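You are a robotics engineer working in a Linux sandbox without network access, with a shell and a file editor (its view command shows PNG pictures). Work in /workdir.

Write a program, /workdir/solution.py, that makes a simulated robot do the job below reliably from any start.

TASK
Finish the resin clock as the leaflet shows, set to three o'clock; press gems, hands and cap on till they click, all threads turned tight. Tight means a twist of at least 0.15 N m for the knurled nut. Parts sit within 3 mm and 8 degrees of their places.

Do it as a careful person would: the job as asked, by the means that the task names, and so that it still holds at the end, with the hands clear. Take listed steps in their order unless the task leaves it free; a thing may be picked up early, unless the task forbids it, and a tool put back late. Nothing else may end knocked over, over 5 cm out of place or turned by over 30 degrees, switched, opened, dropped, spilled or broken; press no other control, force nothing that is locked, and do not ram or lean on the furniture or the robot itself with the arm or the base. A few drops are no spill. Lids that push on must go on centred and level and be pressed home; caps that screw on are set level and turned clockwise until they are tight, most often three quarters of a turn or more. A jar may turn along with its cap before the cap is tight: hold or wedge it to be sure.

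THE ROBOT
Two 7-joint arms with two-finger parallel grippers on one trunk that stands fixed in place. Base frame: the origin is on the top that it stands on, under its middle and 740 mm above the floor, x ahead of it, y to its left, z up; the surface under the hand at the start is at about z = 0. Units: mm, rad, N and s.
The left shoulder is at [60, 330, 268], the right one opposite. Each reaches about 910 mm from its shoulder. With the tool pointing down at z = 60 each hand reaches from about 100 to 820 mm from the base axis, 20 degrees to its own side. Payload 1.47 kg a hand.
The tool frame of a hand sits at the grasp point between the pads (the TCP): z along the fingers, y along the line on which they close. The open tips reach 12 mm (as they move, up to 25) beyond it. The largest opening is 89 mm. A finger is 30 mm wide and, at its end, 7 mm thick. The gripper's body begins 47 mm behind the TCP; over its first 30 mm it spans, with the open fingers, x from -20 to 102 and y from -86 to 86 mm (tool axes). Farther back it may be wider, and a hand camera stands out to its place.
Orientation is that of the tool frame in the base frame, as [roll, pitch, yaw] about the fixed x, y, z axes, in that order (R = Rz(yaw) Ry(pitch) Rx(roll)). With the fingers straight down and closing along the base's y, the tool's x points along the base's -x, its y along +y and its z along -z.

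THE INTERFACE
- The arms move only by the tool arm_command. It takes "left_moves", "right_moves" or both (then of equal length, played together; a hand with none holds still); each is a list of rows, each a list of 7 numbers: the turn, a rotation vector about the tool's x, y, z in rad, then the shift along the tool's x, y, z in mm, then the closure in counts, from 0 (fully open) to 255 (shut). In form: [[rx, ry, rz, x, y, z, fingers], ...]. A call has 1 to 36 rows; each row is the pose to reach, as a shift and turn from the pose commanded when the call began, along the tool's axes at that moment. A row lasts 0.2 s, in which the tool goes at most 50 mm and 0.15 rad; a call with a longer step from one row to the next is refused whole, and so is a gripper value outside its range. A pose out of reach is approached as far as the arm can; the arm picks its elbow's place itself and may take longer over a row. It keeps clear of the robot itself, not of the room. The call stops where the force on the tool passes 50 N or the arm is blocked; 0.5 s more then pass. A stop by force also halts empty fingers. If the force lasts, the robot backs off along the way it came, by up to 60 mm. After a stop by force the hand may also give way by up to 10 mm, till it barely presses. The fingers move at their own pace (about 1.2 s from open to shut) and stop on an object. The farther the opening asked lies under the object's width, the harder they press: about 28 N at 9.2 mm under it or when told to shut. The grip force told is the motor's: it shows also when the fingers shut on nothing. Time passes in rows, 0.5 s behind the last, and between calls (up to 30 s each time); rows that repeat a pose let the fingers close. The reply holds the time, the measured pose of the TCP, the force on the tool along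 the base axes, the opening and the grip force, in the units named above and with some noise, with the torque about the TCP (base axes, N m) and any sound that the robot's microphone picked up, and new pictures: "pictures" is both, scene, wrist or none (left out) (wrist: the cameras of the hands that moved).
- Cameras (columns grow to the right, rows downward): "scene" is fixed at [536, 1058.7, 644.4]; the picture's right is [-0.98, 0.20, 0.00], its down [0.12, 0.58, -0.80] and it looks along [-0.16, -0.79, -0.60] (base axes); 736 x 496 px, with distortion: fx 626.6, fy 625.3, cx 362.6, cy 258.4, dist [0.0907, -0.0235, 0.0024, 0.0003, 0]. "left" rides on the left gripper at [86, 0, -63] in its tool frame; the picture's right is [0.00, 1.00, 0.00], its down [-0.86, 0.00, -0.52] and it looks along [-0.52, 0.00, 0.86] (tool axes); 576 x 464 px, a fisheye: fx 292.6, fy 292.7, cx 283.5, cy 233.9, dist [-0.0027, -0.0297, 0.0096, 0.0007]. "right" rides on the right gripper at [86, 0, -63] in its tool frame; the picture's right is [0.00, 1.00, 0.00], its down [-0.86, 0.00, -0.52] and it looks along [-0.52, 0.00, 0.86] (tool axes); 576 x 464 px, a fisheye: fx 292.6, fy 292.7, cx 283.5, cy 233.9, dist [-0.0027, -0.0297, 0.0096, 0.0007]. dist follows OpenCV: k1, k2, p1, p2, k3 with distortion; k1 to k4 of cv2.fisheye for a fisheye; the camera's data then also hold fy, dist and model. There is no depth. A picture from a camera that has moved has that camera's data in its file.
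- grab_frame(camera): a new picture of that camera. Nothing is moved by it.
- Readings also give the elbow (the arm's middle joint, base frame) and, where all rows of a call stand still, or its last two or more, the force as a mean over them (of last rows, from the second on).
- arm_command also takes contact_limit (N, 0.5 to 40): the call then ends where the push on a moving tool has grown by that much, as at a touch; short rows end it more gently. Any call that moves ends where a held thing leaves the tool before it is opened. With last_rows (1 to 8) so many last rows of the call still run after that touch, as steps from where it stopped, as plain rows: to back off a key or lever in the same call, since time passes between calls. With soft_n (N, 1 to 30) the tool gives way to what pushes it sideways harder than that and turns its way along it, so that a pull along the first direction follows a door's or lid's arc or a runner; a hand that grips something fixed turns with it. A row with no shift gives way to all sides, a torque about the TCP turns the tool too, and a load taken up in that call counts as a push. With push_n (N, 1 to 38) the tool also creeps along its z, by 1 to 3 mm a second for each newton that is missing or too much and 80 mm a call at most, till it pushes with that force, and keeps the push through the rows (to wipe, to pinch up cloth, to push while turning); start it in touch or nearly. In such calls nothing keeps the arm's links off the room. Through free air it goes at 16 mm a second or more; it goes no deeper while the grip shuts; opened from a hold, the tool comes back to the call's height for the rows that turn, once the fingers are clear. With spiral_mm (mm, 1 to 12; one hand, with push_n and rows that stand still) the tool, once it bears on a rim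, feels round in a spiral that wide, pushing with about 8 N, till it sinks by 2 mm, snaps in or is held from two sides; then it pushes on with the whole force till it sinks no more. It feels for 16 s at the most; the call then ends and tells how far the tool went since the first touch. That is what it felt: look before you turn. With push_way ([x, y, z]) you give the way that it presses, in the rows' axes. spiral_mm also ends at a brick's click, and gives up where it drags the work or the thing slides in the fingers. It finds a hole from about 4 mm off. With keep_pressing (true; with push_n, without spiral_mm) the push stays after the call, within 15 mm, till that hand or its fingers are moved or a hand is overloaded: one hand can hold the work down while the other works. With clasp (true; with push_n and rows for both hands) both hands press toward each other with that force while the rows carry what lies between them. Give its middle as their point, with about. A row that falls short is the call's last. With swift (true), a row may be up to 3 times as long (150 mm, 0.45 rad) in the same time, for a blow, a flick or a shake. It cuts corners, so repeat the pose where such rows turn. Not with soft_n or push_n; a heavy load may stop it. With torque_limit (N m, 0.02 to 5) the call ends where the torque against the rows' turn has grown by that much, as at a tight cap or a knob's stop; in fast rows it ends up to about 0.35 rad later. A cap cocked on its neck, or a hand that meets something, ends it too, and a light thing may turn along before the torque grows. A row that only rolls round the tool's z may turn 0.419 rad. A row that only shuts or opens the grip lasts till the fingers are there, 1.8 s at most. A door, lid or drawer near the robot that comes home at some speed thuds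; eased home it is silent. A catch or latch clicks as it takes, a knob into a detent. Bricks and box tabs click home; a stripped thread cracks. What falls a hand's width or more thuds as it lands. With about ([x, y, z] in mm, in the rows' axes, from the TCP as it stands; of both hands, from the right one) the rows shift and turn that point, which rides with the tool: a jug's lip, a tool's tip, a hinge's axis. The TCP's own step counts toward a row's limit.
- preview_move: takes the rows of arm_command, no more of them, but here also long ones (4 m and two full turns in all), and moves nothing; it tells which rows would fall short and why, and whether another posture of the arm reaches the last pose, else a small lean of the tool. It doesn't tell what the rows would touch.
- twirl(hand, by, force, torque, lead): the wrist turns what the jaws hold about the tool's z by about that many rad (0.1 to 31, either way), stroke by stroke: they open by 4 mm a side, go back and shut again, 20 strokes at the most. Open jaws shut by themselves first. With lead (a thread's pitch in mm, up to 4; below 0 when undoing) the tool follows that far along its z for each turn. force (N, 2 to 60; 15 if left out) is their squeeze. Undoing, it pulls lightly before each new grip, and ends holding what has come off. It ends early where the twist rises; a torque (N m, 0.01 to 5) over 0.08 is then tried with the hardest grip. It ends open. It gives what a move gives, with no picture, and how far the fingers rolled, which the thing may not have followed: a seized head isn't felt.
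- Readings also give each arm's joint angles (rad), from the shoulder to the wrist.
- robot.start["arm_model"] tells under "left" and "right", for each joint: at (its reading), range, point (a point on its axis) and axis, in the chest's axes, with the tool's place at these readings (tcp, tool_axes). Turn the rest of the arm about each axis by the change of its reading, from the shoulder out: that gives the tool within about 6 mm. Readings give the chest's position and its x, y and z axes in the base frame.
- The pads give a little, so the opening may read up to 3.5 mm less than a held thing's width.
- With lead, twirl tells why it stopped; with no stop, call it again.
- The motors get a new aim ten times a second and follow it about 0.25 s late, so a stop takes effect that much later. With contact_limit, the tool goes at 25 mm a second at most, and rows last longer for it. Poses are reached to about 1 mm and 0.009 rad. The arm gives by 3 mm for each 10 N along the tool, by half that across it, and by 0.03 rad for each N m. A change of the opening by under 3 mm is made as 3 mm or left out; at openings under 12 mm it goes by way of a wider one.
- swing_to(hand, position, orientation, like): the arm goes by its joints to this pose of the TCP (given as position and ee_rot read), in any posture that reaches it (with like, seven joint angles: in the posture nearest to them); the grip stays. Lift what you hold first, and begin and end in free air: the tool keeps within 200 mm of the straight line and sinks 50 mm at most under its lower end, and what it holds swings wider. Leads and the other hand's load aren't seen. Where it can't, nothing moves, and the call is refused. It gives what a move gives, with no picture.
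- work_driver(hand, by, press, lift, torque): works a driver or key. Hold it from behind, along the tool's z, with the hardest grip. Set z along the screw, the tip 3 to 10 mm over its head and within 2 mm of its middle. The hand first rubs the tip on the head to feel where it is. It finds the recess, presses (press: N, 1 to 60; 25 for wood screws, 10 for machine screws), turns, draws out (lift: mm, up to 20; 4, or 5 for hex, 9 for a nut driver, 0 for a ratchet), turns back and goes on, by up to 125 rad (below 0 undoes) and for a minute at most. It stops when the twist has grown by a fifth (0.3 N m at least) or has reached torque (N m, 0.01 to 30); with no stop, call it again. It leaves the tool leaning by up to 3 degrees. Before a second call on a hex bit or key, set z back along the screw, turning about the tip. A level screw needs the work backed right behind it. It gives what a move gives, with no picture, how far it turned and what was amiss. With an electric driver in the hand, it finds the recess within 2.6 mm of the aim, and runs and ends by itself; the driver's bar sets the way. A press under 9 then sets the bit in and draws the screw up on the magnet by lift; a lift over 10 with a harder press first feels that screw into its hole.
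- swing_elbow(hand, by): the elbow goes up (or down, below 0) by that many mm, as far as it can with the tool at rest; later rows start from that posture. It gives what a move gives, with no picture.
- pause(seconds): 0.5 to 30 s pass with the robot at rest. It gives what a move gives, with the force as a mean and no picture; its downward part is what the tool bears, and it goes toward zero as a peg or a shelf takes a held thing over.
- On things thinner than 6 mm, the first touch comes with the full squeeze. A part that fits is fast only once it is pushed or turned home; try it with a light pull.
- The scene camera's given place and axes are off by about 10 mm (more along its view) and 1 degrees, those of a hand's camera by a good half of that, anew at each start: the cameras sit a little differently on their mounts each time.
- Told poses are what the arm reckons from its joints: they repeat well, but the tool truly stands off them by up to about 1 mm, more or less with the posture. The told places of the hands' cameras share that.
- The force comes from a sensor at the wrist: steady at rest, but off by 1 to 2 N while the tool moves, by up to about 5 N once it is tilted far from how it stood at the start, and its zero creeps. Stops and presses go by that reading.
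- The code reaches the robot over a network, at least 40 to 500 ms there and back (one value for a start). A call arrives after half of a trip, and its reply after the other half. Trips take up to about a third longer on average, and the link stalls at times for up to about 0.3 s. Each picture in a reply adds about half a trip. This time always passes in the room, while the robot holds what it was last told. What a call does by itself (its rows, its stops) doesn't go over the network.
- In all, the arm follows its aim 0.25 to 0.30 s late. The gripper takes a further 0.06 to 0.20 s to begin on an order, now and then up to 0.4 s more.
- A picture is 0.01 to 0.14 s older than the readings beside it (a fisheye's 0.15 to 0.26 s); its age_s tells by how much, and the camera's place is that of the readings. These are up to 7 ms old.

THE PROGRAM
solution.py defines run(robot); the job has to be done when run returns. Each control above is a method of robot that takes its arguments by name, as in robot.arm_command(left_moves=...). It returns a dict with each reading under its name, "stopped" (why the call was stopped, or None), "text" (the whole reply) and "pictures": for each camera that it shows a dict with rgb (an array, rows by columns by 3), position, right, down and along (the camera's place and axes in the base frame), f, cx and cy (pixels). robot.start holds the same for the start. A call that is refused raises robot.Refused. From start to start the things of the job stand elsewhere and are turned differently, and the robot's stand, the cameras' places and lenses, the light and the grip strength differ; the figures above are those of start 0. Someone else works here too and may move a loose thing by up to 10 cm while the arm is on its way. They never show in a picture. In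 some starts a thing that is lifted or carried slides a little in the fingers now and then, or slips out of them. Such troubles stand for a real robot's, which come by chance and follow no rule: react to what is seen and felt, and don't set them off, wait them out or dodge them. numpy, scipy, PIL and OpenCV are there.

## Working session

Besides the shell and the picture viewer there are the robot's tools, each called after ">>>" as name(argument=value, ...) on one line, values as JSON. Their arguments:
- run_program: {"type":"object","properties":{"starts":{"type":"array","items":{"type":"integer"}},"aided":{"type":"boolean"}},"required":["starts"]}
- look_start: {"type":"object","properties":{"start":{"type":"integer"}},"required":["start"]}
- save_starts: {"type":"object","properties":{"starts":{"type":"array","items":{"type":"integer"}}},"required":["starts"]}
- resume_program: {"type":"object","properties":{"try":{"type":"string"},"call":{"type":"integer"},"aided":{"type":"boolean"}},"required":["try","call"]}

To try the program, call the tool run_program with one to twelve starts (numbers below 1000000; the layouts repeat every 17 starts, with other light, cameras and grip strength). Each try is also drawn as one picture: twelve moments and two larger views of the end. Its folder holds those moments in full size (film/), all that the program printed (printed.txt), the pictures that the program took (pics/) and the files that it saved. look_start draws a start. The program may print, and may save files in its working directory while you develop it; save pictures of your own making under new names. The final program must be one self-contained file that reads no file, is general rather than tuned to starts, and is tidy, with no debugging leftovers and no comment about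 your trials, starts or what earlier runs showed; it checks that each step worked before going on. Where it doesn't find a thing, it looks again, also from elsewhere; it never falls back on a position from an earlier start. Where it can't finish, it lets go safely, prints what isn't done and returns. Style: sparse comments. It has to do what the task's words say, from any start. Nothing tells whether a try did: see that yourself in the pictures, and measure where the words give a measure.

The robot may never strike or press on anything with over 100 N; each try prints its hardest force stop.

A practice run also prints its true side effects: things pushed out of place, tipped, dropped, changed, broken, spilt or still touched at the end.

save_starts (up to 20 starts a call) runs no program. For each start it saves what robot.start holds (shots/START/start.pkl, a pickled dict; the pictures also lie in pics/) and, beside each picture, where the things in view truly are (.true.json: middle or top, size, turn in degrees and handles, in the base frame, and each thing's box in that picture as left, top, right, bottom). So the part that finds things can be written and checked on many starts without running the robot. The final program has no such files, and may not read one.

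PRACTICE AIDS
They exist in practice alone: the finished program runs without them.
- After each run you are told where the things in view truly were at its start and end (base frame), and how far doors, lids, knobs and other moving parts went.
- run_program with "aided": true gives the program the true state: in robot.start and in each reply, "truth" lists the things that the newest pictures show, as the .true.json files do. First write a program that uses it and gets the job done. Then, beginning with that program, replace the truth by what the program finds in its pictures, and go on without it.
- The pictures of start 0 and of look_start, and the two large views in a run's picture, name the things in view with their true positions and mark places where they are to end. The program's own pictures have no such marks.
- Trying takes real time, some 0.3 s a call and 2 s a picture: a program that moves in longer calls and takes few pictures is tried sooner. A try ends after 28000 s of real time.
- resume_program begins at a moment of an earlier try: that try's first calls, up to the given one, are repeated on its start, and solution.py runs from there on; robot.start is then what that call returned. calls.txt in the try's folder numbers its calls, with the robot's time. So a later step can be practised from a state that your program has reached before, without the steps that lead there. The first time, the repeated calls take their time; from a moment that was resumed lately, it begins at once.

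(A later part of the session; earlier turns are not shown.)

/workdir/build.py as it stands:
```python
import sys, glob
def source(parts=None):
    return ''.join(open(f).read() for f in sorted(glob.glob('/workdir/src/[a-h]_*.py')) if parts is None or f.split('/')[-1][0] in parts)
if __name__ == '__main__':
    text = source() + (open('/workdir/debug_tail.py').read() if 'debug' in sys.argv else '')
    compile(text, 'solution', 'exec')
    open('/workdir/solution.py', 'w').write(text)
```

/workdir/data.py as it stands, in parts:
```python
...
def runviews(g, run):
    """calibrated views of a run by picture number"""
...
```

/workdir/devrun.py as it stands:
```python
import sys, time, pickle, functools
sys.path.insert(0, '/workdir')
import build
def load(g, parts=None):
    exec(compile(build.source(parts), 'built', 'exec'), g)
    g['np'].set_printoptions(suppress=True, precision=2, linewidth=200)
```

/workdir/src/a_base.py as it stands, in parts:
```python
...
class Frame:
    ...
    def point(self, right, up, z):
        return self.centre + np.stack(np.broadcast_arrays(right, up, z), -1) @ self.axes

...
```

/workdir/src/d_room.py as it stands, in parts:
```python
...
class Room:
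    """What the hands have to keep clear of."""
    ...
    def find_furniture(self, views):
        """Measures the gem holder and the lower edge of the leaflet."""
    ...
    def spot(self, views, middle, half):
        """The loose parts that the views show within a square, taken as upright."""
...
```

>>> run_program(starts=[29,30,31,32,33,34,35,36,37,38,39,40], aided=true)

```text
start 29: the program ran to its end; ended at 1712 s after 863 calls; force stops 0; side effects: none; picture: runs/034_start29/film.png
truly, at the start (base frame, mm): pink rosette middle [477.0, -366.0, 4.0], turned 74.0 degrees; red gem middle [136.0, -163.0, 11.0], turned -23.0 degrees; red gem middle [284.0, 53.0, 11.0], turned -152.0 degrees; black gem middle [234.0, -403.0, 11.0], turned 77.0 degrees; orange gem middle [186.0, 80.0, 11.0], turned -149.0 degrees; orange gem middle [27.0, -90.0, 11.0], turned 42.0 degrees; black gem middle [268.0, 156.0, 11.0], turned 146.0 degrees; green gem middle [373.0, -458.0, 11.0], turned 15.0 degrees; green gem middle [366.0, 3.0, 11.0], turned 134.0 degrees; black gem middle [177.0, -320.0, 11.0], turned 7.0 degrees; purple gem middle [243.0, 83.0, 11.0], turned 133.0 degrees; purple gem middle [251.0, 15.0, 11.0], turned -2.0 degrees; black gem middle [315.0, -18.0, 11.0], turned -26.0 degrees; knurled nut middle [530.0, -298.0, 5.0], turned 158.0 degrees; hour hand middle [651.0, -342.0, 5.0], turned -19.0 degrees; minute hand middle [324.0, -553.0, 5.0], turned -121.0 degrees
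truly, at the end (base frame, mm): pink rosette middle [376.0, -219.0, 36.0], turned 180.0 degrees; red gem middle [468.0, -244.0, 35.0], turned 164.0 degrees; red gem middle [468.0, -195.0, 35.0], turned 27.0 degrees; black gem middle [443.0, -286.0, 35.0], turned -117.0 degrees; orange gem middle [351.0, -311.0, 35.0], turned 87.0 degrees; orange gem middle [400.0, -311.0, 35.0], turned 64.0 degrees; black gem middle [309.0, -152.0, 35.0], turned -93.0 degrees; green gem middle [284.0, -194.0, 35.0], turned -150.0 degrees; green gem middle [284.0, -243.0, 35.0], turned -47.0 degrees; black gem middle [443.0, -152.0, 35.0], turned 38.0 degrees; purple gem middle [401.0, -127.0, 35.0], turned -17.0 degrees; purple gem middle [351.0, -127.0, 35.0], turned 74.0 degrees; black gem middle [308.0, -286.0, 35.0], turned 168.0 degrees; knurled nut middle [376.0, -219.0, 44.0], turned -115.0 degrees; hour hand middle [393.0, -236.0, 56.0], turned -45.0 degrees; minute hand middle [401.0, -194.0, 65.0], turned -45.0 degrees
events unwind search recover mount search recover mount set_down unwind calls 726 2087s

start 30: the program ran to its end; ended at 1995 s after 1024 calls; force stops 0; side effects: none; picture: runs/034_start30/film.png
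truly, at the start (base frame, mm): pink rosette middle [165.0, 12.0, 4.0], turned -163.0 degrees; red gem middle [703.0, 314.0, 11.0], turned -98.0 degrees; red gem middle [366.0, 368.0, 11.0], turned 60.0 degrees; black gem middle [253.0, 391.0, 11.0], turned 102.0 degrees; orange gem middle [473.0, 421.0, 11.0], turned -4.0 degrees; orange gem middle [620.0, 277.0, 8.0], turned 115.0 degrees; black gem middle [605.0, 228.0, 11.0], turned -154.0 degrees; green gem middle [653.0, 303.0, 11.0], turned -4.0 degrees; green gem middle [791.0, 398.0, 11.0], turned -17.0 degrees; black gem middle [602.0, 549.0, 11.0], turned 56.0 degrees; purple gem middle [401.0, 409.0, 11.0], turned 66.0 degrees; purple gem middle [368.0, 497.0, 11.0], turned 45.0 degrees; black gem middle [337.0, 400.0, 11.0], turned 179.0 degrees; knurled nut middle [265.0, 99.0, 5.0], turned -116.0 degrees; minute hand middle [283.0, 5.0, 5.0], turned 21.0 degrees; spindle cap middle [105.0, 207.0, 7.0], turned -13.0 degrees
truly, at the end (base frame, mm): pink rosette middle [417.0, 191.0, 36.0], turned -136.0 degrees; red gem middle [439.0, 99.0, 35.0], turned 6.0 degrees; red gem middle [390.0, 100.0, 35.0], turned 163.0 degrees; black gem middle [352.0, 260.0, 35.0], turned 70.0 degrees; orange gem middle [326.0, 218.0, 35.0], turned 4.0 degrees; orange gem middle [325.0, 169.0, 35.0], turned 172.0 degrees; black gem middle [486.0, 256.0, 35.0], turned 9.0 degrees; green gem middle [444.0, 282.0, 35.0], turned 131.0 degrees; green gem middle [395.0, 283.0, 35.0], turned -3.0 degrees; black gem middle [348.0, 126.0, 35.0], turned 143.0 degrees; purple gem middle [508.0, 164.0, 35.0], turned 127.0 degrees; purple gem middle [510.0, 213.0, 35.0], turned 133.0 degrees; black gem middle [483.0, 122.0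, 35.0], turned -93.0 degrees; knurled nut middle [417.0, 191.0, 44.0], turned 48.0 degrees; hour hand middle [401.0, 174.0, 56.0], turned -134.0 degrees; minute hand middle [442.0, 165.0, 65.0], turned -135.0 degrees
events set_down set_down set_down set_down set_down unwind set_down set_down calls 851 2382s

start 31: the program ran to its end; ended at 1848 s after 917 calls; force stops 0; side effects: none; picture: runs/034_start31/film.png
truly, at the start (base frame, mm): pink rosette middle [447.0, -459.0, 4.0], turned -25.0 degrees; red gem middle [231.0, -112.0, 11.0], turned -16.0 degrees; red gem middle [102.0, -106.0, 11.0], turned 53.0 degrees; black gem middle [489.0, -59.0, 11.0], turned -179.0 degrees; orange gem middle [147.0, -19.0, 11.0], turned -131.0 degrees; orange gem middle [159.0, -135.0, 11.0], turned 107.0 degrees; black gem middle [507.0, 46.0, 11.0], turned -33.0 degrees; green gem middle [270.0, 141.0, 11.0], turned -44.0 degrees; green gem middle [476.0, -103.0, 11.0], turned 18.0 degrees; black gem middle [529.0, 124.0, 11.0], turned -128.0 degrees; purple gem middle [446.0, -16.0, 11.0], turned 11.0 degrees; purple gem middle [436.0, -82.0, 11.0], turned -121.0 degrees; black gem middle [160.0, -231.0, 11.0], turned -120.0 degrees; knurled nut middle [261.0, -478.0, 5.0], turned -56.0 degrees; hour hand middle [178.0, -553.0, 5.0], turned 97.0 degrees; minute hand middle [399.0, -634.0, 5.0], turned -20.0 degrees
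truly, at the end (base frame, mm): pink rosette middle [360.0, -270.0, 36.0], turned 133.0 degrees; red gem middle [405.0, -354.0, 35.0], turned 170.0 degrees; red gem middle [441.0, -320.0, 35.0], turned -114.0 degrees; black gem middle [455.0, -273.0, 35.0], turned 165.0 degrees; orange gem middle [310.0, -351.0, 35.0], turned -75.0 degrees; orange gem middle [276.0, -315.0, 35.0], turned -76.0 degrees; black gem middle [357.0, -365.0, 35.0], turned 145.0 degrees; green gem middle [315.0, -186.0, 35.0], turned 164.0 degrees; green gem middle [279.0, -220.0, 35.0], turned 150.0 degrees; black gem middle [265.0, -267.0, 35.0], turned 65.0 degrees; purple gem middle [444.0, -225.0, 35.0], turned 173.0 degrees; purple gem middle [410.0, -189.0, 35.0], turned -94.0 degrees; black gem middle [363.0, -175.0, 35.0], turned -36.0 degrees; knurled nut middle [360.0, -270.0, 44.0], turned 120.0 degrees; hour hand middle [360.0, -294.0, 56.0], turned -89.0 degrees; minute hand middle [396.0, -270.0, 65.0], turned -91.0 degrees
events search set_down set_down unwind unwind insert- search recover mount calls 770 2196s

start 32: the program did not end by itself; ended at 155 s after 85 calls; force stops 0; side effects: none; picture: runs/034_start32/film.png
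truly, at the start (base frame, mm): pink rosette middle [141.0, -152.0, 4.0], turned -44.0 degrees; red gem middle [516.0, 78.0, 11.0], turned 143.0 degrees; red gem middle [676.0, 274.0, 11.0], turned 92.0 degrees; black gem middle [359.0, 335.0, 11.0], turned 16.0 degrees; orange gem middle [542.0, 187.0, 11.0], turned -165.0 degrees; orange gem middle [196.0, 250.0, 11.0], turned 54.0 degrees; black gem middle [595.0, 196.0, 11.0], turned -51.0 degrees; green gem middle [292.0, 361.0, 11.0], turned -42.0 degrees; green gem middle [758.0, 330.0, 11.0], turned 175.0 degrees; black gem middle [720.0, 224.0, 11.0], turned 1.0 degrees; purple gem middle [613.0, 428.0, 11.0], turned -1.0 degrees; purple gem middle [643.0, 318.0, 11.0], turned 6.0 degrees; black gem middle [242.0, 404.0, 11.0], turned 136.0 degrees; knurled nut middle [239.0, -89.0, 5.0], turned 97.0 degrees; hour hand middle [173.0, -69.0, 5.0], turned -101.0 degrees; minute hand middle [92.0, 100.0, 5.0], turned 5.0 degrees
truly, at the end (base frame, mm): pink rosette middle [141.0, -152.0, 4.0], turned -44.0 degrees; red gem middle [516.0, 78.0, 11.0], turned 143.0 degrees; red gem middle [676.0, 274.0, 11.0], turned 92.0 degrees; black gem middle [359.0, 335.0, 11.0], turned 16.0 degrees; orange gem middle [542.0, 187.0, 11.0], turned -165.0 degrees; orange gem middle [196.0, 250.0, 11.0], turned 54.0 degrees; black gem middle [595.0, 196.0, 11.0], turned -51.0 degrees; green gem middle [292.0, 361.0, 11.0], turned -42.0 degrees; green gem middle [758.0, 330.0, 11.0], turned 175.0 degrees; black gem middle [720.0, 224.0, 11.0], turned 1.0 degrees; purple gem middle [613.0, 428.0, 11.0], turned -1.0 degrees; purple gem middle [643.0, 318.0, 11.0], turned 6.0 degrees; black gem middle [242.0, 404.0,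 11.0], turned 136.0 degrees; knurled nut middle [239.0, -89.0, 5.0], turned 97.0 degrees; hour hand middle [173.0, -69.0, 5.0], turned -101.0 degrees; minute hand middle [92.0, 100.0, 5.0], turned 5.0 degrees

start 33: the program ran to its end; ended at 1722 s after 828 calls; force stops 0; side effects: none; picture: runs/034_start33/film.png
truly, at the start (base frame, mm): pink rosette middle [394.0, -488.0, 4.0], turned -123.0 degrees; red gem middle [256.0, 158.0, 11.0], turned 72.0 degrees; red gem middle [265.0, -115.0, 11.0], turned 176.0 degrees; black gem middle [155.0, -248.0, 11.0], turned -100.0 degrees; orange gem middle [472.0, 67.0, 11.0], turned 110.0 degrees; orange gem middle [509.0, -18.0, 11.0], turned 93.0 degrees; black gem middle [219.0, 54.0, 11.0], turned -111.0 degrees; green gem middle [113.0, -252.0, 11.0], turned -69.0 degrees; green gem middle [447.0, -47.0, 11.0], turned 62.0 degrees; black gem middle [466.0, -92.0, 11.0], turned -47.0 degrees; purple gem middle [173.0, -22.0, 11.0], turned 24.0 degrees; purple gem middle [219.0, -91.0, 11.0], turned 57.0 degrees; black gem middle [131.0, -67.0, 11.0], turned -164.0 degrees; knurled nut middle [328.0, -519.0, 5.0], turned -10.0 degrees; hour hand middle [281.0, -684.0, 5.0], turned -145.0 degrees; minute hand middle [332.0, -587.0, 5.0], turned -93.0 degrees
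truly, at the end (base frame, mm): pink rosette middle [359.0, -270.0, 36.0], turned 44.0 degrees; red gem middle [441.0, -320.0, 35.0], turned -95.0 degrees; red gem middle [405.0, -354.0, 35.0], turned 130.0 degrees; black gem middle [357.0, -365.0, 35.0], turned 108.0 degrees; orange gem middle [310.0, -351.0, 35.0], turned -71.0 degrees; orange gem middle [276.0, -315.0, 35.0], turned -29.0 degrees; black gem middle [265.0, -267.0, 35.0], turned 81.0 degrees; green gem middle [315.0, -186.0, 35.0], turned 146.0 degrees; green gem middle [279.0, -220.0, 35.0], turned -30.0 degrees; black gem middle [455.0, -273.0, 35.0], turned 73.0 degrees; purple gem middle [444.0, -225.0, 35.0], turned 157.0 degrees; purple gem middle [410.0, -189.0, 35.0], turned -95.0 degrees; black gem middle [363.0, -175.0, 35.0], turned 29.0 degrees; knurled nut middle [360.0, -270.0, 44.0], turned 175.0 degrees; hour hand middle [359.0, -294.0, 56.0], turned -93.0 degrees; minute hand middle [396.0, -270.0, 65.0], turned -89.0 degrees
events unwind search take- set_down set_down unwind calls 698 2010s

start 34: the program ran to its end; ended at 2187 s after 1104 calls; force stops 0; side effects: none; picture: runs/034_start34/film.png
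truly, at the start (base frame, mm): pink rosette middle [119.0, 124.0, 4.0], turned 130.0 degrees; red gem middle [254.0, 310.0, 11.0], turned 5.0 degrees; red gem middle [739.0, 336.0, 11.0], turned 1.0 degrees; black gem middle [750.0, 211.0, 11.0], turned 57.0 degrees; orange gem middle [741.0, 281.0, 11.0], turned -9.0 degrees; orange gem middle [455.0, 501.0, 11.0], turned -150.0 degrees; black gem middle [651.0, 558.0, 11.0], turned -73.0 degrees; green gem middle [479.0, 343.0, 9.0], turned -178.0 degrees; green gem middle [684.0, 194.0, 11.0], turned -11.0 degrees; black gem middle [398.0, 429.0, 11.0], turned 122.0 degrees; purple gem middle [604.0, 160.0, 11.0], turned 66.0 degrees; purple gem middle [626.0, 209.0, 11.0], turned -168.0 degrees; black gem middle [548.0, 110.0, 11.0], turned -149.0 degrees; knurled nut middle [356.0, -21.0, 5.0], turned -36.0 degrees; hour hand middle [199.0, 129.0, 5.0], turned 134.0 degrees; minute hand middle [189.0, -88.0, 5.0], turned -3.0 degrees
truly, at the end (base frame, mm): pink rosette middle [417.0, 191.0, 36.0], turned 179.0 degrees; red gem middle [391.0, 100.0, 35.0], turned 92.0 degrees; red gem middle [440.0, 98.0, 35.0], turned -106.0 degrees; black gem middle [486.0, 256.0, 35.0], turned -34.0 degrees; orange gem middle [325.0, 168.0, 35.0], turned 94.0 degrees; orange gem middle [326.0, 217.0, 35.0], turned -108.0 degrees; black gem middle [351.0, 259.0, 35.0], turned 30.0 degrees; green gem middle [444.0, 282.0, 35.0], turned 132.0 degrees; green gem middle [395.0, 283.0, 35.0], turned -102.0 degrees; black gem middle [349.0, 125.0, 35.0], turned -149.0 degrees; purple gem middle [509.0, 213.0, 35.0], turned -71.0 degrees; purple gem middle [508.0, 164.0, 35.0], turned -36.0 degrees; black gem middle [483.0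, 122.0, 35.0], turned 60.0 degrees; knurled nut middle [417.0, 191.0, 44.0], turned 129.0 degrees; hour hand middle [400.0, 174.0, 56.0], turned -135.0 degrees; minute hand middle [444.0, 167.0, 65.0], turned -131.0 degrees
events unwind search take- search take- search take- search take- search take- search take- unwind unwind set_down set_down align align align align align align calls 932 2491s

start 35: the program ran to its end; ended at 1690 s after 872 calls; force stops 0; side effects: none; picture: runs/034_start35/film.png
truly, at the start (base frame, mm): pink rosette middle [426.0, -507.0, 4.0], turned 118.0 degrees; red gem middle [457.0, -25.0, 11.0], turned 90.0 degrees; red gem middle [475.0, 24.0, 11.0], turned -170.0 degrees; black gem middle [283.0, 222.0, 11.0], turned 31.0 degrees; orange gem middle [99.0, -201.0, 11.0], turned -2.0 degrees; orange gem middle [66.0, -164.0, 11.0], turned 119.0 degrees; black gem middle [244.0, 109.0, 17.0], turned -90.0 degrees; green gem middle [471.0, 145.0, 11.0], turned -116.0 degrees; green gem middle [304.0, -80.0, 11.0], turned 95.0 degrees; black gem middle [106.0, 24.0, 11.0], turned -121.0 degrees; purple gem middle [424.0, 108.0, 11.0], turned 174.0 degrees; purple gem middle [480.0, 75.0, 11.0], turned 58.0 degrees; black gem middle [103.0, -105.0, 11.0], turned -104.0 degrees; knurled nut middle [226.0, -503.0, 5.0], turned -136.0 degrees; hour hand middle [393.0, -442.0, 5.0], turned 3.0 degrees; minute hand middle [198.0, -650.0, 5.0], turned -112.0 degrees
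truly, at the end (base frame, mm): pink rosette middle [310.0, -221.0, 36.0], turned 134.0 degrees; red gem middle [391.0, -269.0, 35.0], turned -76.0 degrees; red gem middle [356.0, -303.0, 35.0], turned 9.0 degrees; black gem middle [215.0, -218.0, 35.0], turned 96.0 degrees; orange gem middle [227.0, -266.0, 35.0], turned -168.0 degrees; orange gem middle [261.0, -301.0, 35.0], turned 74.0 degrees; black gem middle [312.0, -125.0, 35.0], turned 134.0 degrees; green gem middle [229.0, -171.0, 35.0], turned 106.0 degrees; green gem middle [265.0, -137.0, 35.0], turned -132.0 degrees; black gem middle [405.0, -222.0, 35.0], turned -86.0 degrees; purple gem middle [393.0, -174.0, 35.0], turned -23.0 degrees; purple gem middle [360.0, -139.0, 35.0], turned -94.0 degrees; black gem middle [308.0, -315.0, 35.0], turned 75.0 degrees; knurled nut middle [310.0, -220.0, 44.0], turned 69.0 degrees; hour hand middle [311.0, -244.0, 56.0], turned -88.0 degrees; minute hand middle [346.0, -221.0, 65.0], turned -91.0 degrees
events search recover mount insert- search recover mount align align set_down calls 729 2075s

start 36: the program ran to its end; ended at 2079 s after 999 calls; force stops 1, the hardest at 50 N; side effects: none; picture: runs/034_start36/film.png
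truly, at the start (base frame, mm): pink rosette middle [118.0, -183.0, 4.0], turned 52.0 degrees; red gem middle [465.0, -105.0, 11.0], turned 35.0 degrees; red gem middle [482.0, -29.0, 11.0], turned 106.0 degrees; black gem middle [504.0, 54.0, 11.0], turned 112.0 degrees; orange gem middle [199.0, -264.0, 11.0], turned -66.0 degrees; orange gem middle [366.0, -126.0, 11.0], turned 134.0 degrees; black gem middle [464.0, -39.0, 11.0], turned -133.0 degrees; green gem middle [534.0, -49.0, 11.0], turned 174.0 degrees; green gem middle [231.0, -33.0, 11.0], turned -83.0 degrees; black gem middle [402.0, 167.0, 11.0], turned -146.0 degrees; purple gem middle [197.0, -176.0, 11.0], turned 4.0 degrees; purple gem middle [145.0, -90.0, 11.0], turned -35.0 degrees; black gem middle [179.0, 6.0, 11.0], turned -26.0 degrees; knurled nut middle [173.0, -338.0, 5.0], turned -24.0 degrees; hour hand middle [359.0, -481.0, 5.0], turned -87.0 degrees; minute hand middle [446.0, -572.0, 5.0], turned -93.0 degrees
truly, at the end (base frame, mm): pink rosette middle [361.0, -270.0, 36.0], turned 0.0 degrees; red gem middle [408.0, -353.0, 35.0], turned 139.0 degrees; red gem middle [443.0, -318.0, 35.0], turned -135.0 degrees; black gem middle [266.0, -270.0, 35.0], turned -53.0 degrees; orange gem middle [278.0, -317.0, 35.0], turned -113.0 degrees; orange gem middle [313.0, -352.0, 35.0], turned -137.0 degrees; black gem middle [361.0, -175.0, 35.0], turned -153.0 degrees; green gem middle [279.0, -222.0, 35.0], turned 70.0 degrees; green gem middle [314.0, -188.0, 35.0], turned 128.0 degrees; black gem middle [456.0, -271.0, 35.0], turned 48.0 degrees; purple gem middle [409.0, -188.0, 35.0], turned -11.0 degrees; purple gem middle [443.0, -223.0, 35.0], turned 129.0 degrees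; black gem middle [360.0, -365.0, 35.0], turned 33.0 degrees; knurled nut middle [361.0, -270.0, 44.0], turned -90.0 degrees; hour hand middle [360.0, -294.0, 56.0], turned -92.0 degrees; minute hand middle [397.0, -270.0, 65.0], turned -89.0 degrees
events unwind set_down set_down unwind search set_down unwind set_down set_down unwind survey set_down set_down calls 838 2335s

start 37: the program ran to its end; ended at 1833 s after 818 calls; force stops 0; side effects: none; picture: runs/034_start37/film.png
truly, at the start (base frame, mm): pink rosette middle [451.0, -453.0, 4.0], turned 81.0 degrees; red gem middle [118.0, -108.0, 11.0], turned -65.0 degrees; red gem middle [194.0, -130.0, 11.0], turned -85.0 degrees; black gem middle [286.0, 267.0, 11.0], turned -66.0 degrees; orange gem middle [486.0, 119.0, 11.0], turned 90.0 degrees; orange gem middle [530.0, 154.0, 11.0], turned 27.0 degrees; black gem middle [481.0, 32.0, 11.0], turned 144.0 degrees; green gem middle [353.0, -405.0, 11.0], turned -133.0 degrees; green gem middle [450.0, 177.0, 11.0], turned -95.0 degrees; black gem middle [134.0, -159.0, 11.0], turned 65.0 degrees; purple gem middle [441.0, 124.0, 11.0], turned 58.0 degrees; purple gem middle [164.0, 11.0, 11.0], turned 90.0 degrees; black gem middle [150.0, -49.0, 11.0], turned -138.0 degrees; knurled nut middle [367.0, -485.0, 5.0], turned 160.0 degrees; hour hand middle [282.0, -354.0, 5.0], turned -65.0 degrees; minute hand middle [278.0, -551.0, 5.0], turned 129.0 degrees
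truly, at the end (base frame, mm): pink rosette middle [361.0, -170.0, 36.0], turned -136.0 degrees; red gem middle [442.0, -218.0, 35.0], turned 129.0 degrees; red gem middle [407.0, -252.0, 35.0], turned 110.0 degrees; black gem middle [359.0, -265.0, 35.0], turned 128.0 degrees; orange gem middle [312.0, -251.0, 35.0], turned -63.0 degrees; orange gem middle [278.0, -216.0, 35.0], turned -123.0 degrees; black gem middle [362.0, -75.0, 35.0], turned 36.0 degrees; green gem middle [279.0, -121.0, 35.0], turned 61.0 degrees; green gem middle [314.0, -87.0, 35.0], turned 129.0 degrees; black gem middle [455.0, -171.0, 35.0], turned 34.0 degrees; purple gem middle [409.0, -88.0, 35.0], turned -92.0 degrees; purple gem middle [443.0, -123.0, 35.0], turned 180.0 degrees; black gem middle [265.0, -168.0, 35.0], turned 71.0 degrees; knurled nut middle [360.0, -170.0, 44.0], turned 1.0 degrees; hour hand middle [361.0, -194.0, 56.0], turned -90.0 degrees; minute hand middle [396.0, -169.0, 65.0], turned -89.0 degrees
events unwind set_down calls 689 2103s

start 38: the program did not end by itself; ended at 152 s after 87 calls; force stops 0; side effects: none; picture: runs/034_start38/film.png
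truly, at the start (base frame, mm): pink rosette middle [557.0, -257.0, 4.0], turned 118.0 degrees; red gem middle [84.0, -31.0, 11.0], turned -152.0 degrees; red gem middle [257.0, 90.0, 11.0], turned -46.0 degrees; black gem middle [453.0, 7.0, 11.0], turned -26.0 degrees; orange gem middle [133.0, 160.0, 11.0], turned 79.0 degrees; orange gem middle [299.0, -10.0, 9.0], turned 45.0 degrees; black gem middle [280.0, 126.0, 11.0], turned 99.0 degrees; green gem middle [138.0, -109.0, 11.0], turned -140.0 degrees; green gem middle [95.0, 203.0, 11.0], turned -127.0 degrees; black gem middle [238.0, -258.0, 11.0], turned -140.0 degrees; purple gem middle [59.0, -78.0, 11.0], turned -143.0 degrees; purple gem middle [41.0, 134.0, 11.0], turned 32.0 degrees; black gem middle [336.0, 57.0, 11.0], turned 1.0 degrees; knurled nut middle [549.0, -336.0, 5.0], turned 21.0 degrees; hour hand middle [644.0, -261.0, 5.0], turned 134.0 degrees; minute hand middle [569.0, -161.0, 5.0], turned -45.0 degrees
truly, at the end (base frame, mm): pink rosette middle [557.0, -257.0, 4.0], turned 118.0 degrees; red gem middle [84.0, -31.0, 11.0], turned -152.0 degrees; red gem middle [257.0, 90.0, 11.0], turned -46.0 degrees; black gem middle [453.0, 7.0, 11.0], turned -26.0 degrees; orange gem middle [133.0, 160.0, 11.0], turned 79.0 degrees; orange gem middle [299.0, -10.0, 9.0], turned 45.0 degrees; black gem middle [280.0, 126.0, 11.0], turned 99.0 degrees; green gem middle [138.0, -109.0, 11.0], turned -140.0 degrees; green gem middle [95.0, 203.0, 11.0], turned -127.0 degrees; black gem middle [238.0, -258.0, 11.0], turned -140.0 degrees; purple gem middle [59.0, -78.0, 11.0], turned -143.0 degrees; purple gem middle [41.0, 134.0, 11.0], turned 32.0 degrees; black gem middle [336.0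, 57.0, 11.0], turned 1.0 degrees; knurled nut middle [549.0, -336.0, 5.0], turned 21.0 degrees; hour hand middle [644.0, -261.0, 5.0], turned 134.0 degrees; minute hand middle [569.0, -161.0, 5.0], turned -45.0 degrees

start 39: the program did not end by itself; ended at 27591 s after 23287 calls; force stops 0; side effects: clock gem is still touched; picture: runs/034_start39/film.png
truly, at the start (base frame, mm): pink rosette middle [352.0, -555.0, 4.0], turned -79.0 degrees; red gem middle [137.0, -26.0, 11.0], turned 105.0 degrees; red gem middle [504.0, -80.0, 11.0], turned 36.0 degrees; black gem middle [457.0, 13.0, 11.0], turned 177.0 degrees; orange gem middle [239.0, 249.0, 11.0], turned 64.0 degrees; orange gem middle [175.0, -122.0, 11.0], turned -150.0 degrees; black gem middle [404.0, 204.0, 12.0], turned -112.0 degrees; green gem middle [113.0, -108.0, 11.0], turned 3.0 degrees; green gem middle [162.0, 43.0, 11.0], turned 43.0 degrees; black gem middle [469.0, 141.0, 11.0], turned -150.0 degrees; purple gem middle [304.0, 250.0, 11.0], turned -83.0 degrees; purple gem middle [480.0, 59.0, 11.0], turned 45.0 degrees; black gem middle [508.0, -126.0, 11.0], turned -164.0 degrees; knurled nut middle [231.0, -464.0, 5.0], turned 152.0 degrees; hour hand middle [468.0, -497.0, 5.0], turned 76.0 degrees; minute hand middle [334.0, -475.0, 5.0], turned 118.0 degrees
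truly, at the end (base frame, mm): pink rosette middle [352.0, -555.0, 4.0], turned -79.0 degrees; red gem middle [137.0, -26.0, 11.0], turned 105.0 degrees; red gem middle [504.0, -80.0, 11.0], turned 36.0 degrees; black gem middle [361.0, -265.0, 35.0], turned 12.0 degrees; orange gem middle [239.0, 249.0, 11.0], turned 64.0 degrees; orange gem middle [175.0, -122.0, 11.0], turned -150.0 degrees; black gem middle [384.0, -683.0, 104.0], turned -136.0 degrees; green gem middle [113.0, -108.0, 11.0], turned 3.0 degrees; green gem middle [162.0, 43.0, 11.0], turned 43.0 degrees; black gem middle [266.0, -170.0, 35.0], turned 75.0 degrees; purple gem middle [304.0, 250.0, 11.0], turned -83.0 degrees; purple gem middle [480.0, 59.0, 11.0], turned 45.0 degrees; black gem middle [456.0, -169.0, 35.0], turned 46.0 degrees; knurled nut middle [231.0, -464.0, 5.0], turned 152.0 degrees; hour hand middle [468.0, -497.0, 5.0], turned 76.0 degrees; minute hand middle [334.0, -475.0, 5.0], turned 118.0 degrees

start 40: the program did not end by itself; ended at 27360 s after 23653 calls; force stops 0; side effects: clock gem is still touched; picture: runs/034_start40/film.png
truly, at the start (base frame, mm): pink rosette middle [454.0, -386.0, 4.0], turned -63.0 degrees; red gem middle [165.0, 38.0, 11.0], turned 106.0 degrees; red gem middle [461.0, 153.0, 11.0], turned 39.0 degrees; black gem middle [204.0, 1.0, 11.0], turned 100.0 degrees; orange gem middle [204.0, 134.0, 11.0], turned -24.0 degrees; orange gem middle [199.0, -64.0, 11.0], turned -126.0 degrees; black gem middle [391.0, 253.0, 11.0], turned -78.0 degrees; green gem middle [162.0, -128.0, 11.0], turned -64.0 degrees; green gem middle [506.0, 102.0, 11.0], turned 122.0 degrees; black gem middle [442.0, 15.0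, 11.0], turned 168.0 degrees; purple gem middle [458.0, 81.0, 9.0], turned -86.0 degrees; purple gem middle [574.0, 184.0, 11.0], turned -75.0 degrees; black gem middle [155.0, -19.0, 11.0], turned -166.0 degrees; knurled nut middle [163.0, -230.0, 5.0], turned -78.0 degrees; hour hand middle [348.0, -435.0, 5.0], turned 166.0 degrees; minute hand middle [260.0, -393.0, 5.0], turned 134.0 degrees
truly, at the end (base frame, mm): pink rosette middle [454.0, -386.0, 4.0], turned -63.0 degrees; red gem middle [408.0, -252.0, 35.0], turned -179.0 degrees; red gem middle [443.0, -217.0, 35.0], turned -126.0 degrees; black gem middle [266.0, -169.0, 35.0], turned -50.0 degrees; orange gem middle [313.0, -252.0, 35.0], turned 170.0 degrees; orange gem middle [278.0, -217.0, 35.0], turned 84.0 degrees; black gem middle [361.0, -264.0, 35.0], turned 117.0 degrees; green gem middle [279.0, -122.0, 35.0], turned 161.0 degrees; green gem middle [341.0, -694.0, 112.0], turned 2.0 degrees; black gem middle [456.0, -169.0, 35.0], turned 3.0 degrees; purple gem middle [443.0, -122.0, 35.0], turned 96.0 degrees; purple gem middle [408.0, -87.0, 35.0], turned -105.0 degrees; black gem middle [361.0, -74.0, 35.0], turned -62.0 degrees; knurled nut middle [163.0, -230.0, 5.0], turned -78.0 degrees; hour hand middle [348.0, -435.0, 5.0], turned 166.0 degrees; minute hand middle [260.0, -393.0, 5.0], turned 134.0 degrees
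```

```bash
cd /workdir; for s in 32 38 39 40; do echo "== $s"; wc -l < runs/034_start$s/log.txt; cat runs/034_start$s/printed.txt | tail -3; tail -3 runs/034_start$s/log.txt | sed 's/  */ /g' | cut -c1-330; done
```

```text
== 32
78
 . #71 152 l [489. 459.1 229.8] F [-0.1 0.5 0.1] g 88.9 q [-1.3 -0.1 0.9 2.1 0.1 1.2 0.9]
 . #72 154 l [488.9 459.6 230.6] F [-0.1 0.3 0.1] g 88.9 q [-1.3 -0.2 1. 2.1 0.2 1.2 1.5]
 . #73 154 l {'pictures': 'wrist'} [489. 459.6 230.6] F [0. 0.3 0.1] g 88.9 q [-1.3 -0.2 1. 2.1 0.2 1.2 1.5]
== 38
80
 . #73 147 r {'pictures': 'wrist'} [ 83.7 -55.4 218.6] F [-0.1 -0.1 0.2] g 88.7 q [ 0.2 -1.2 0.7 2.7 0.9 1.7 1.3] e239
 . #74 150 r [ 98.3 20.1 220.1] F [-0.2 -0.4 0. ] g 88.7 q [ 0.1 -0.5 1. 2.2 0.6 1.5 0.5] e121
 . #75 151 r {'pictures': 'wrist'} [ 98.3 19.8 219.9] F [-0.3 -0.4 0. ] g 88.7 q [ 0.1 -0.5 1. 2.2 0.6 1.5 0.5] e122
== 39
23363
 . #23240 27587 r swing_elbow {'by': 200} [ 384.6 -684. 104.5] F [-2.4 4. -0.5] g 21.6 q [-0.7 1.1 -0.6 0.7 -2.6 -1.7 3. ] e215
 . #23241 27588 r [ 384.6 -684. 104.5] F [-2.3 3.9 -0.6] g 21.6 q [-0.7 1.1 -0.6 0.7 -2.6 -1.7 3. ] e215 right hand out of reach, approached as far as the arm can: row 1 (row 1: joint 6, 7 at its end (1 is at the shoulder); short by 11.0 mm and 0.07 rad)
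 . #23242 27589 r swing_elbow {'by': 200} [ 384.6 -684. 104.5] F [-2.4 4. -0.6] g 21.6 q [-0.7 1.1 -0.6 0.7 -2.6 -1.7 3. ] e215
== 40
23916
 . #23515 27356 r [ 343. -699. 111.8] F [-0.5 -0.9 0.7] g 17.5 q [-3.1 -1. 1.6 2. -1.9 -1.2 2.5] e273 right hand out of reach, approached as far as the arm can: row 1 (row 1: joint 1 at its end (1 is at the shoulder); short by 3.0 mm and 0.052 rad)
 . #23516 27357 r swing_elbow {'by': 200} [ 343. -699. 111.8] F [-0.6 -0.9 0.5] g 17.5 q [-3.1 -1. 1.6 2. -1.9 -1.2 2.5] e273
 . #23517 27358 r [ 343. -699. 111.8] F [-0.7 -1. 0.7] g 17.5 q [-3.1 -1. 1.6 2. -1.9 -1.2 2.5] e273 right hand out of reach, approached as far as the arm can: row 1 (row 1: joint 1 at its end (1 is at the shoulder); short by 3.0 mm and 0.052 rad)
```

```bash
cd /workdir; uptime; ps aux --sort=-%cpu | head -4 | cut -c1-160; df -h . | tail -1; free -m | head -2; cat > t9.py <<'EOF'
import glob,sys,time,faulthandler,numpy as np
faulthandler.dump_traceback_later(100,exit=True)
from devrun import load
load(globals(),'abcd')
import data
dial,V,ns=data.runviews(globals(),sys.argv[1])
views=[V(n) for n in ns]; print(len(views))
room=Room([],dial); t=time.time()
room.find_furniture(views); print('furn',time.time()-t)
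parts=room.spot(views,dial.point(0,-60,0),560); print(len(parts),time.time()-t)
EOF
timeout 200 python3 t9.py runs/034_start32 2>&1 | tail -8; timeout 200 python3 t9.py runs/034_start38 2>&1 | tail -8; tail -3 runs/034_start32/calls.txt; ls -la --time-style=full-iso runs/034_start3[2389]/log.txt runs/034_start3[2389]/film.png | cut -c24-
```

```text
 16:24:59 up 15:48,  0 users,  load average: 0.02, 0.01, 0.02
USER       PID %CPU %MEM    VSZ   RSS TTY      STAT START   TIME COMMAND
root         1  1.1  0.3  66368 13800 ?        S<Ll 00:36  10:45 /process_api --firecracker-init --addr 0.0.0.0:2024 --max-ws-buffer-size 32768 --block-local-co
root      8273  0.4  0.0      0     0 ?        I    08:35   1:59 [kdamond.0]
/dev/vda        252G  6.0G   76G   8% /
               total        used        free      shared  buff/cache   available
Mem:            3984         398        3556          13         283        3585
20
furn 3.8584980964660645
18 24.70509099960327
20
furn 3.9829201698303223
17 26.398507118225098
83 151.5 s arm_command
84 153.5 s arm_command
85 154.4 s arm_command
t 1522758 1970-01-01 00:00:00.000000000 +0000 runs/034_start32/film.png
t    5755 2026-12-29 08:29:04.869863390 +0000 runs/034_start32/log.txt
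t 1536558 1970-01-01 00:00:00.000000000 +0000 runs/034_start33/film.png
t   82874 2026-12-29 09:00:26.405942750 +0000 runs/034_start33/log.txt
t 1618749 1970-01-01 00:00:00.000000000 +0000 runs/034_start38/film.png
t    6231 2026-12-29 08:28:56.129863021 +0000 runs/034_start38/log.txt
t 1090339 1970-01-01 00:00:00.000000000 +0000 runs/034_start39/film.png
t 4638666 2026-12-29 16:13:48.651039481 +0000 runs/034_start39/log.txt
```

```bash
cd /workdir; dmesg 2>/dev/null | grep -i -E "oom|killed process" | tail -5 | cut -c1-220; cat >> t9.py <<'EOF'
import resource; print('peak MB',resource.getrusage(resource.RUSAGE_SELF).ru_maxrss/1024)
EOF
timeout 200 python3 t9.py runs/034_start32 2>&1 | tail -1; du -sh runs
```

```text
peak MB 463.234375
4.5G	runs
```

```bash
cd /workdir; for s in 39 40; do echo == $s; n=$(grep -n "out of reach" runs/034_start$s/log.txt | tail -11000 | head -1 | cut -d: -f1); n=$(grep -n "^ *> " runs/034_start$s/log.txt | tail -1 | cut -d: -f1); sed -n "$((n-22)),$((n+14))p" runs/034_start$s/log.txt | sed 's/  */ /g; s/F \[[^]]*\]//; s/right hand out of reach, approached as far as the arm can//' | cut -c1-190; done
```

```text
== 39
< fetch None [870s]
> fetch #237 black gem at 9 <black gem [ 395.5 -695.1 11. ] yaw 150 tilt 90 fl 0 m 0.00 s 0 mg 0> 1
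 . #238 524 r [ 409.7 -701.7 63.3]  g 88.8 q [-0.1 0.7 -0.8 1.7 0.3 1.2 -0.6] e98
 . #239 526 r {'pictures': 'wrist'} [ 409.8 -701.6 63.5]  g 88.8 q [-0.1 0.7 -0.8 1.7 0.3 1.2 -0.6] e98
 > examine #239 r <black gem [ 395.5 -695.1 11. ] yaw 150 tilt 90 fl 0 m 0.00 s 0 mg 0> 
 . #240 530 r [ 396.2 -711.1 110. ]  g 88.8 q [-0.2 0.6 -0.9 1.7 0.6 1.4 0.2] e113
 . #241 531 r swing_elbow {'by': 200} [ 395.8 -710.8 110.5]  g 88.8
 . #242 532 r [ 395.5 -711.5 63. ]  g 88.8
 . #243 534 r {'pictures': 'wrist'} [ 395.4 -711.2 63.1]  g 88.8
 < examine <black gem [ 396.4 -694.7 11. ] yaw 149 tilt 90 fl 0 m 0.85 s 218 mg 52> [880s]
 truth [('black gem', [399.0, -693.0, 11.0], -124.0, 90)]
 > choose #243 r 1
 < choose <grip black gem yaw 149 lean 0.93 swing -1.57 depth 0.4 tip [ 398.2 -695.8 13.2] open 34> [882s]
 > take #243 r <grip black gem yaw 149 lean 0.93 swing -1.57 depth 0.4 tip [ 398.2 -695.8 13.2] open 34>
 . #244 539 r [ 376.6 -690.7 110.1]  g 34.0
 . #245 542 r [ 360.5 -672.3 46. ]  g 34.0 e84
 . #246 543 r {'pictures': 'wrist'} [ 360.1 -672.6 46.2]  g 34.0 e84
 . #247 545 r {'contact_limit': 8} [ 386.9 -688.8 23.2]  g 34.0 e76
 . #248 548 r {'contact_limit': 5} [ 398. -695.8 12.7]  g 34.0 e72
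 . #249 550 r [ 397.9 -695.8 12.9]  g 22.0 e73
 . #250 552 r [ 397.4 -695.8 37.8]  g 22.0 e69
 < take True [894s]
 > set_down #250 r
 . #251 556 r [ 396.9 -697. 110. ]  g 22.0 q [-0.4 0.9 -0.9 1.2 -2.4 -1.3 2.7] e199
 . #252 558 r swing_elbow {'by': 200} [ 397.4 -696.7 110.3]  g 22.0 q [-0.5 0.8 -0.6 1.2 -2.7 -1.3 2.9] e179
 . #253 559 r [ 396.2 -695.9 109.7]  g 22.0 q [-0.7 1.2 -0.6 0.7 -2.6 -1.7 3. ] e222 : row 3 (row 3: joint 6, 7 at its end (1 is at the shoulder); short by 3.0 mm and 0.105 rad)
 . #254 561 r swing_elbow {'by': 200} [ 396.3 -695.8 109.9]  g 22.0 q [-0.7 1.2 -0.6 0.7 -2.6 -1.7 3. ] e221
 . #255 562 r [ 395.2 -694.8 108.9]  g 22.0 q [-0.7 1.2 -0.6 0.7 -2.6 -1.7 3. ] e222 : row 1 (row 1: joint 6, 7 at its end (1 is at the shoulder); short by 4.0 mm and 0.105 rad)
 . #256 563 r swing_elbow {'by': 200} [ 395.2 -694.9 109.2]  g 22.0 q [-0.7 1.2 -0.6 0.7 -2.6 -1.7 3. ] e222
 . #257 564 r [ 395.2 -694.9 109.2]  g 22.0 q [-0.7 1.2 -0.6 0.7 -2.6 -1.7 3. ] e222 : row 1 (row 1: joint 6, 7 at its end (1 is at the shoulder); short by 4.0 mm and 0.087 rad)
 . #258 565 r swing_elbow {'by': 200} [ 395.2 -694.9 109.2]  g 22.0 q [-0.7 1.2 -0.6 0.7 -2.6 -1.7 3. ] e222
 . #259 566 r [ 394.2 -693.7 109.1]  g 22.0 q [-0.7 1.2 -0.6 0.7 -2.6 -1.7 3. ] e221 : row 1 (row 1: joint 6, 7 at its end (1 is at the shoulder); short by 4.0 mm and 0.087 rad)
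 . #260 568 r swing_elbow {'by': 200} [ 394.3 -693.7 109. ]  g 22.0 q [-0.7 1.2 -0.6 0.7 -2.6 -1.7 3. ] e221
 . #261 569 r [ 393.5 -693.7 108.2]  g 22.0 q [-0.7 1.2 -0.6 0.7 -2.6 -1.7 3. ] e220 : row 1 (row 1: joint 6, 7 at its end (1 is at the shoulder); short by 5.0 mm and 0.087 rad)
 . #262 570 r swing_elbow {'by': 200} [ 393.3 -693.4 108.1]  g 22.0 q [-0.7 1.2 -0.6 0.7 -2.6 -1.7 3. ] e220
 . #263 571 r [ 393.6 -692.3 108. ]  g 22.0 q [-0.7 1.2 -0.6 0.7 -2.6 -1.7 3. ] e221 : row 1 (row 1: joint 6, 7 at its end (1 is at the shoulder); short by 5.0 mm and 0.087 rad)
 . #264 572 r swing_elbow {'by': 200} [ 393.6 -692.4 108.1]  g 22.0 q [-0.7 1.2 -0.6 0.7 -2.6 -1.7 3. ] e221
== 40
< fetch None [1675s]
> fetch #633 green gem at 8 <green gem [ 395.2 -694.5 8.5] yaw 136 tilt 180 fl 0 m 0.00 s 0 mg 0> 5
 . #634 1404 r [ 410.4 -695. 60.5]  g 88.8
 . #635 1405 r {'pictures': 'wrist'} [ 410.8 -694.9 60.7]  g 88.8
 > examine #635 r <green gem [ 395.2 -694.5 8.5] yaw 136 tilt 180 fl 0 m 0.00 s 0 mg 0> 
 . #636 1409 r [ 401.4 -709.5 109.8]  g 88.8
 . #637 1410 r [ 401.2 -709.6 60.6]  g 88.8
 . #638 1412 r {'pictures': 'wrist'} [ 401.2 -709.8 60.9]  g 88.8
 < examine <green gem [ 394.9 -694.2 8.5] yaw 0 tilt 180 fl 0 m 0.79 s 320 mg 55> [1684s]
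 truth [('green gem', [395.0, -694.0, 11.0], 19.0, 180)]
 > choose #638 r 5
 < choose <grip green gem yaw 135 lean 1.05 swing -1.57 depth 0.7 tip [ 397.8 -697.1 14.2] open 30> [1686s]
 > take #638 r <grip green gem yaw 135 lean 1.05 swing -1.57 depth 0.7 tip [ 397.8 -697.1 14.2] open 30>
 . #639 1417 r [ 374.8 -676.2 109.5]  g 29.7 q [-2. -0.1 1.1 2.8 -0.2 -0.3 0.3]
 . #640 1419 r [ 363.6 -662.8 41.7]  g 29.7 q [-3.1 -1.1 2.2 2.8 -0.2 -1.5 0.9] e196
 . #641 1420 r {'pictures': 'wrist'} [ 364.6 -663.2 42.4]  g 29.7 q [-3.1 -1.1 2.2 2.8 -0.2 -1.5 0.9] e196
 . #642 1423 r {'contact_limit': 8} [ 387.7 -687.2 22.1]  g 29.7 q [-3.1 -1.2 2.2 2.7 -0.1 -1.4 0.9] e208
 . #643 1424 r [ 388.6 -687.8 22.4]  g 29.7 q [-3. -1.3 2.2 2.6 -0.1 -1.5 1. ] e217
 . #644 1427 r {'contact_limit': 5} [ 398.5 -697.3 14. ]  g 29.7 q [-3. -1.3 2.2 2.6 -0.1 -1.4 1. ] e229
 . #645 1429 r [ 398.7 -697.4 14.2]  g 17.5 q [-3. -1.3 2.2 2.6 -0.1 -1.4 1. ] e229
 . #646 1431 r [ 397.6 -697.4 38.7]  g 17.5 q [-3. -1.2 2.1 2.6 -0.2 -1.4 1. ] e240
 < take True [1699s]
 > set_down #646 r
 ! no reach [ 398. -699.5 8.4] 10: joint 1 at its end (1 is at the shoulder); short by 2.0 mm and 0.07 rad; another posture of the arm reach
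 ! no reach [ 400.1 -697.4 8.4] 10: joint 1 at its end (1 is at the shoulder); short by 3.0 mm and 0.122 rad; another posture of the arm reac
 ! no reach [ 433. -629.5 8.4] 12: joint 1 at its end (1 is at the shoulder); short by 3.0 mm and 0.105 rad; another posture of the arm reac
 ! no reach [ 400.1 -662.4 8.4] 11: joint 1 at its end (1 is at the shoulder); short by 3.0 mm and 0.14 rad; another posture of the arm reach
 ! no reach [ 363. -699.5 8.4] 10: joint 1 at its end (1 is at the shoulder); short by 2.0 mm and 0.052 rad; another posture of the arm reac
 ! no reach [ 295.1 -697.4 8.4] 10: joint 1 at its end (1 is at the shoulder); short by 8.0 mm and 0.157 rad; another posture of the arm reac
 . #647 1437 r [ 342.9 -699.1 111.7]  g 17.5 q [-3.1 -1.1 1.5 2. -1.9 -1.2 2.4] e290
 . #648 1438 r swing_elbow {'by': 200} [ 343.1 -698.9 111.8]  g 17.5 q [-3.1 -1.1 1.5 2. -1.9 -1.2 2.4] e290
 . #649 1440 r [ 343.1 -698.9 111.8]  g 17.5 q [-3.1 -1.1 1.5 2. -1.9 -1.2 2.4] e290 : row 1 (row 1: joint 1 at its end (1 is at the shoulder); short by 6.0 mm and 0.07 rad)
 . #650 1441 r swing_elbow {'by': 200} [ 343.1 -699.1 111.9]  g 17.5 q [-3.1 -1. 1.6 2. -1.9 -1.2 2.5] e272
 . #651 1442 r [ 343. -699. 111.8]  g 17.5 q [-3.1 -1. 1.6 2. -1.9 -1.2 2.5] e273 : row 1 (row 1: joint 1 at its end (1 is at the shoulder); short by 4.0 mm and 0.052 rad)
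 . #652 1443 r swing_elbow {'by': 200} [ 343. -699. 111.8]  g 17.5 q [-3.1 -1. 1.6 2. -1.9 -1.2 2.5] e273
 . #653 1444 r [ 343. -699. 111.8]  g 17.5 q [-3.1 -1. 1.6 2. -1.9 -1.2 2.5] e273 : row 1 (row 1: joint 1 at its end (1 is at the shoulder); short by 3.0 mm and 0.052 rad)
 . #654 1445 r swing_elbow {'by': 200} [ 343. -699. 111.8]  g 17.5 q [-3.1 -1. 1.6 2. -1.9 -1.2 2.5] e273
```

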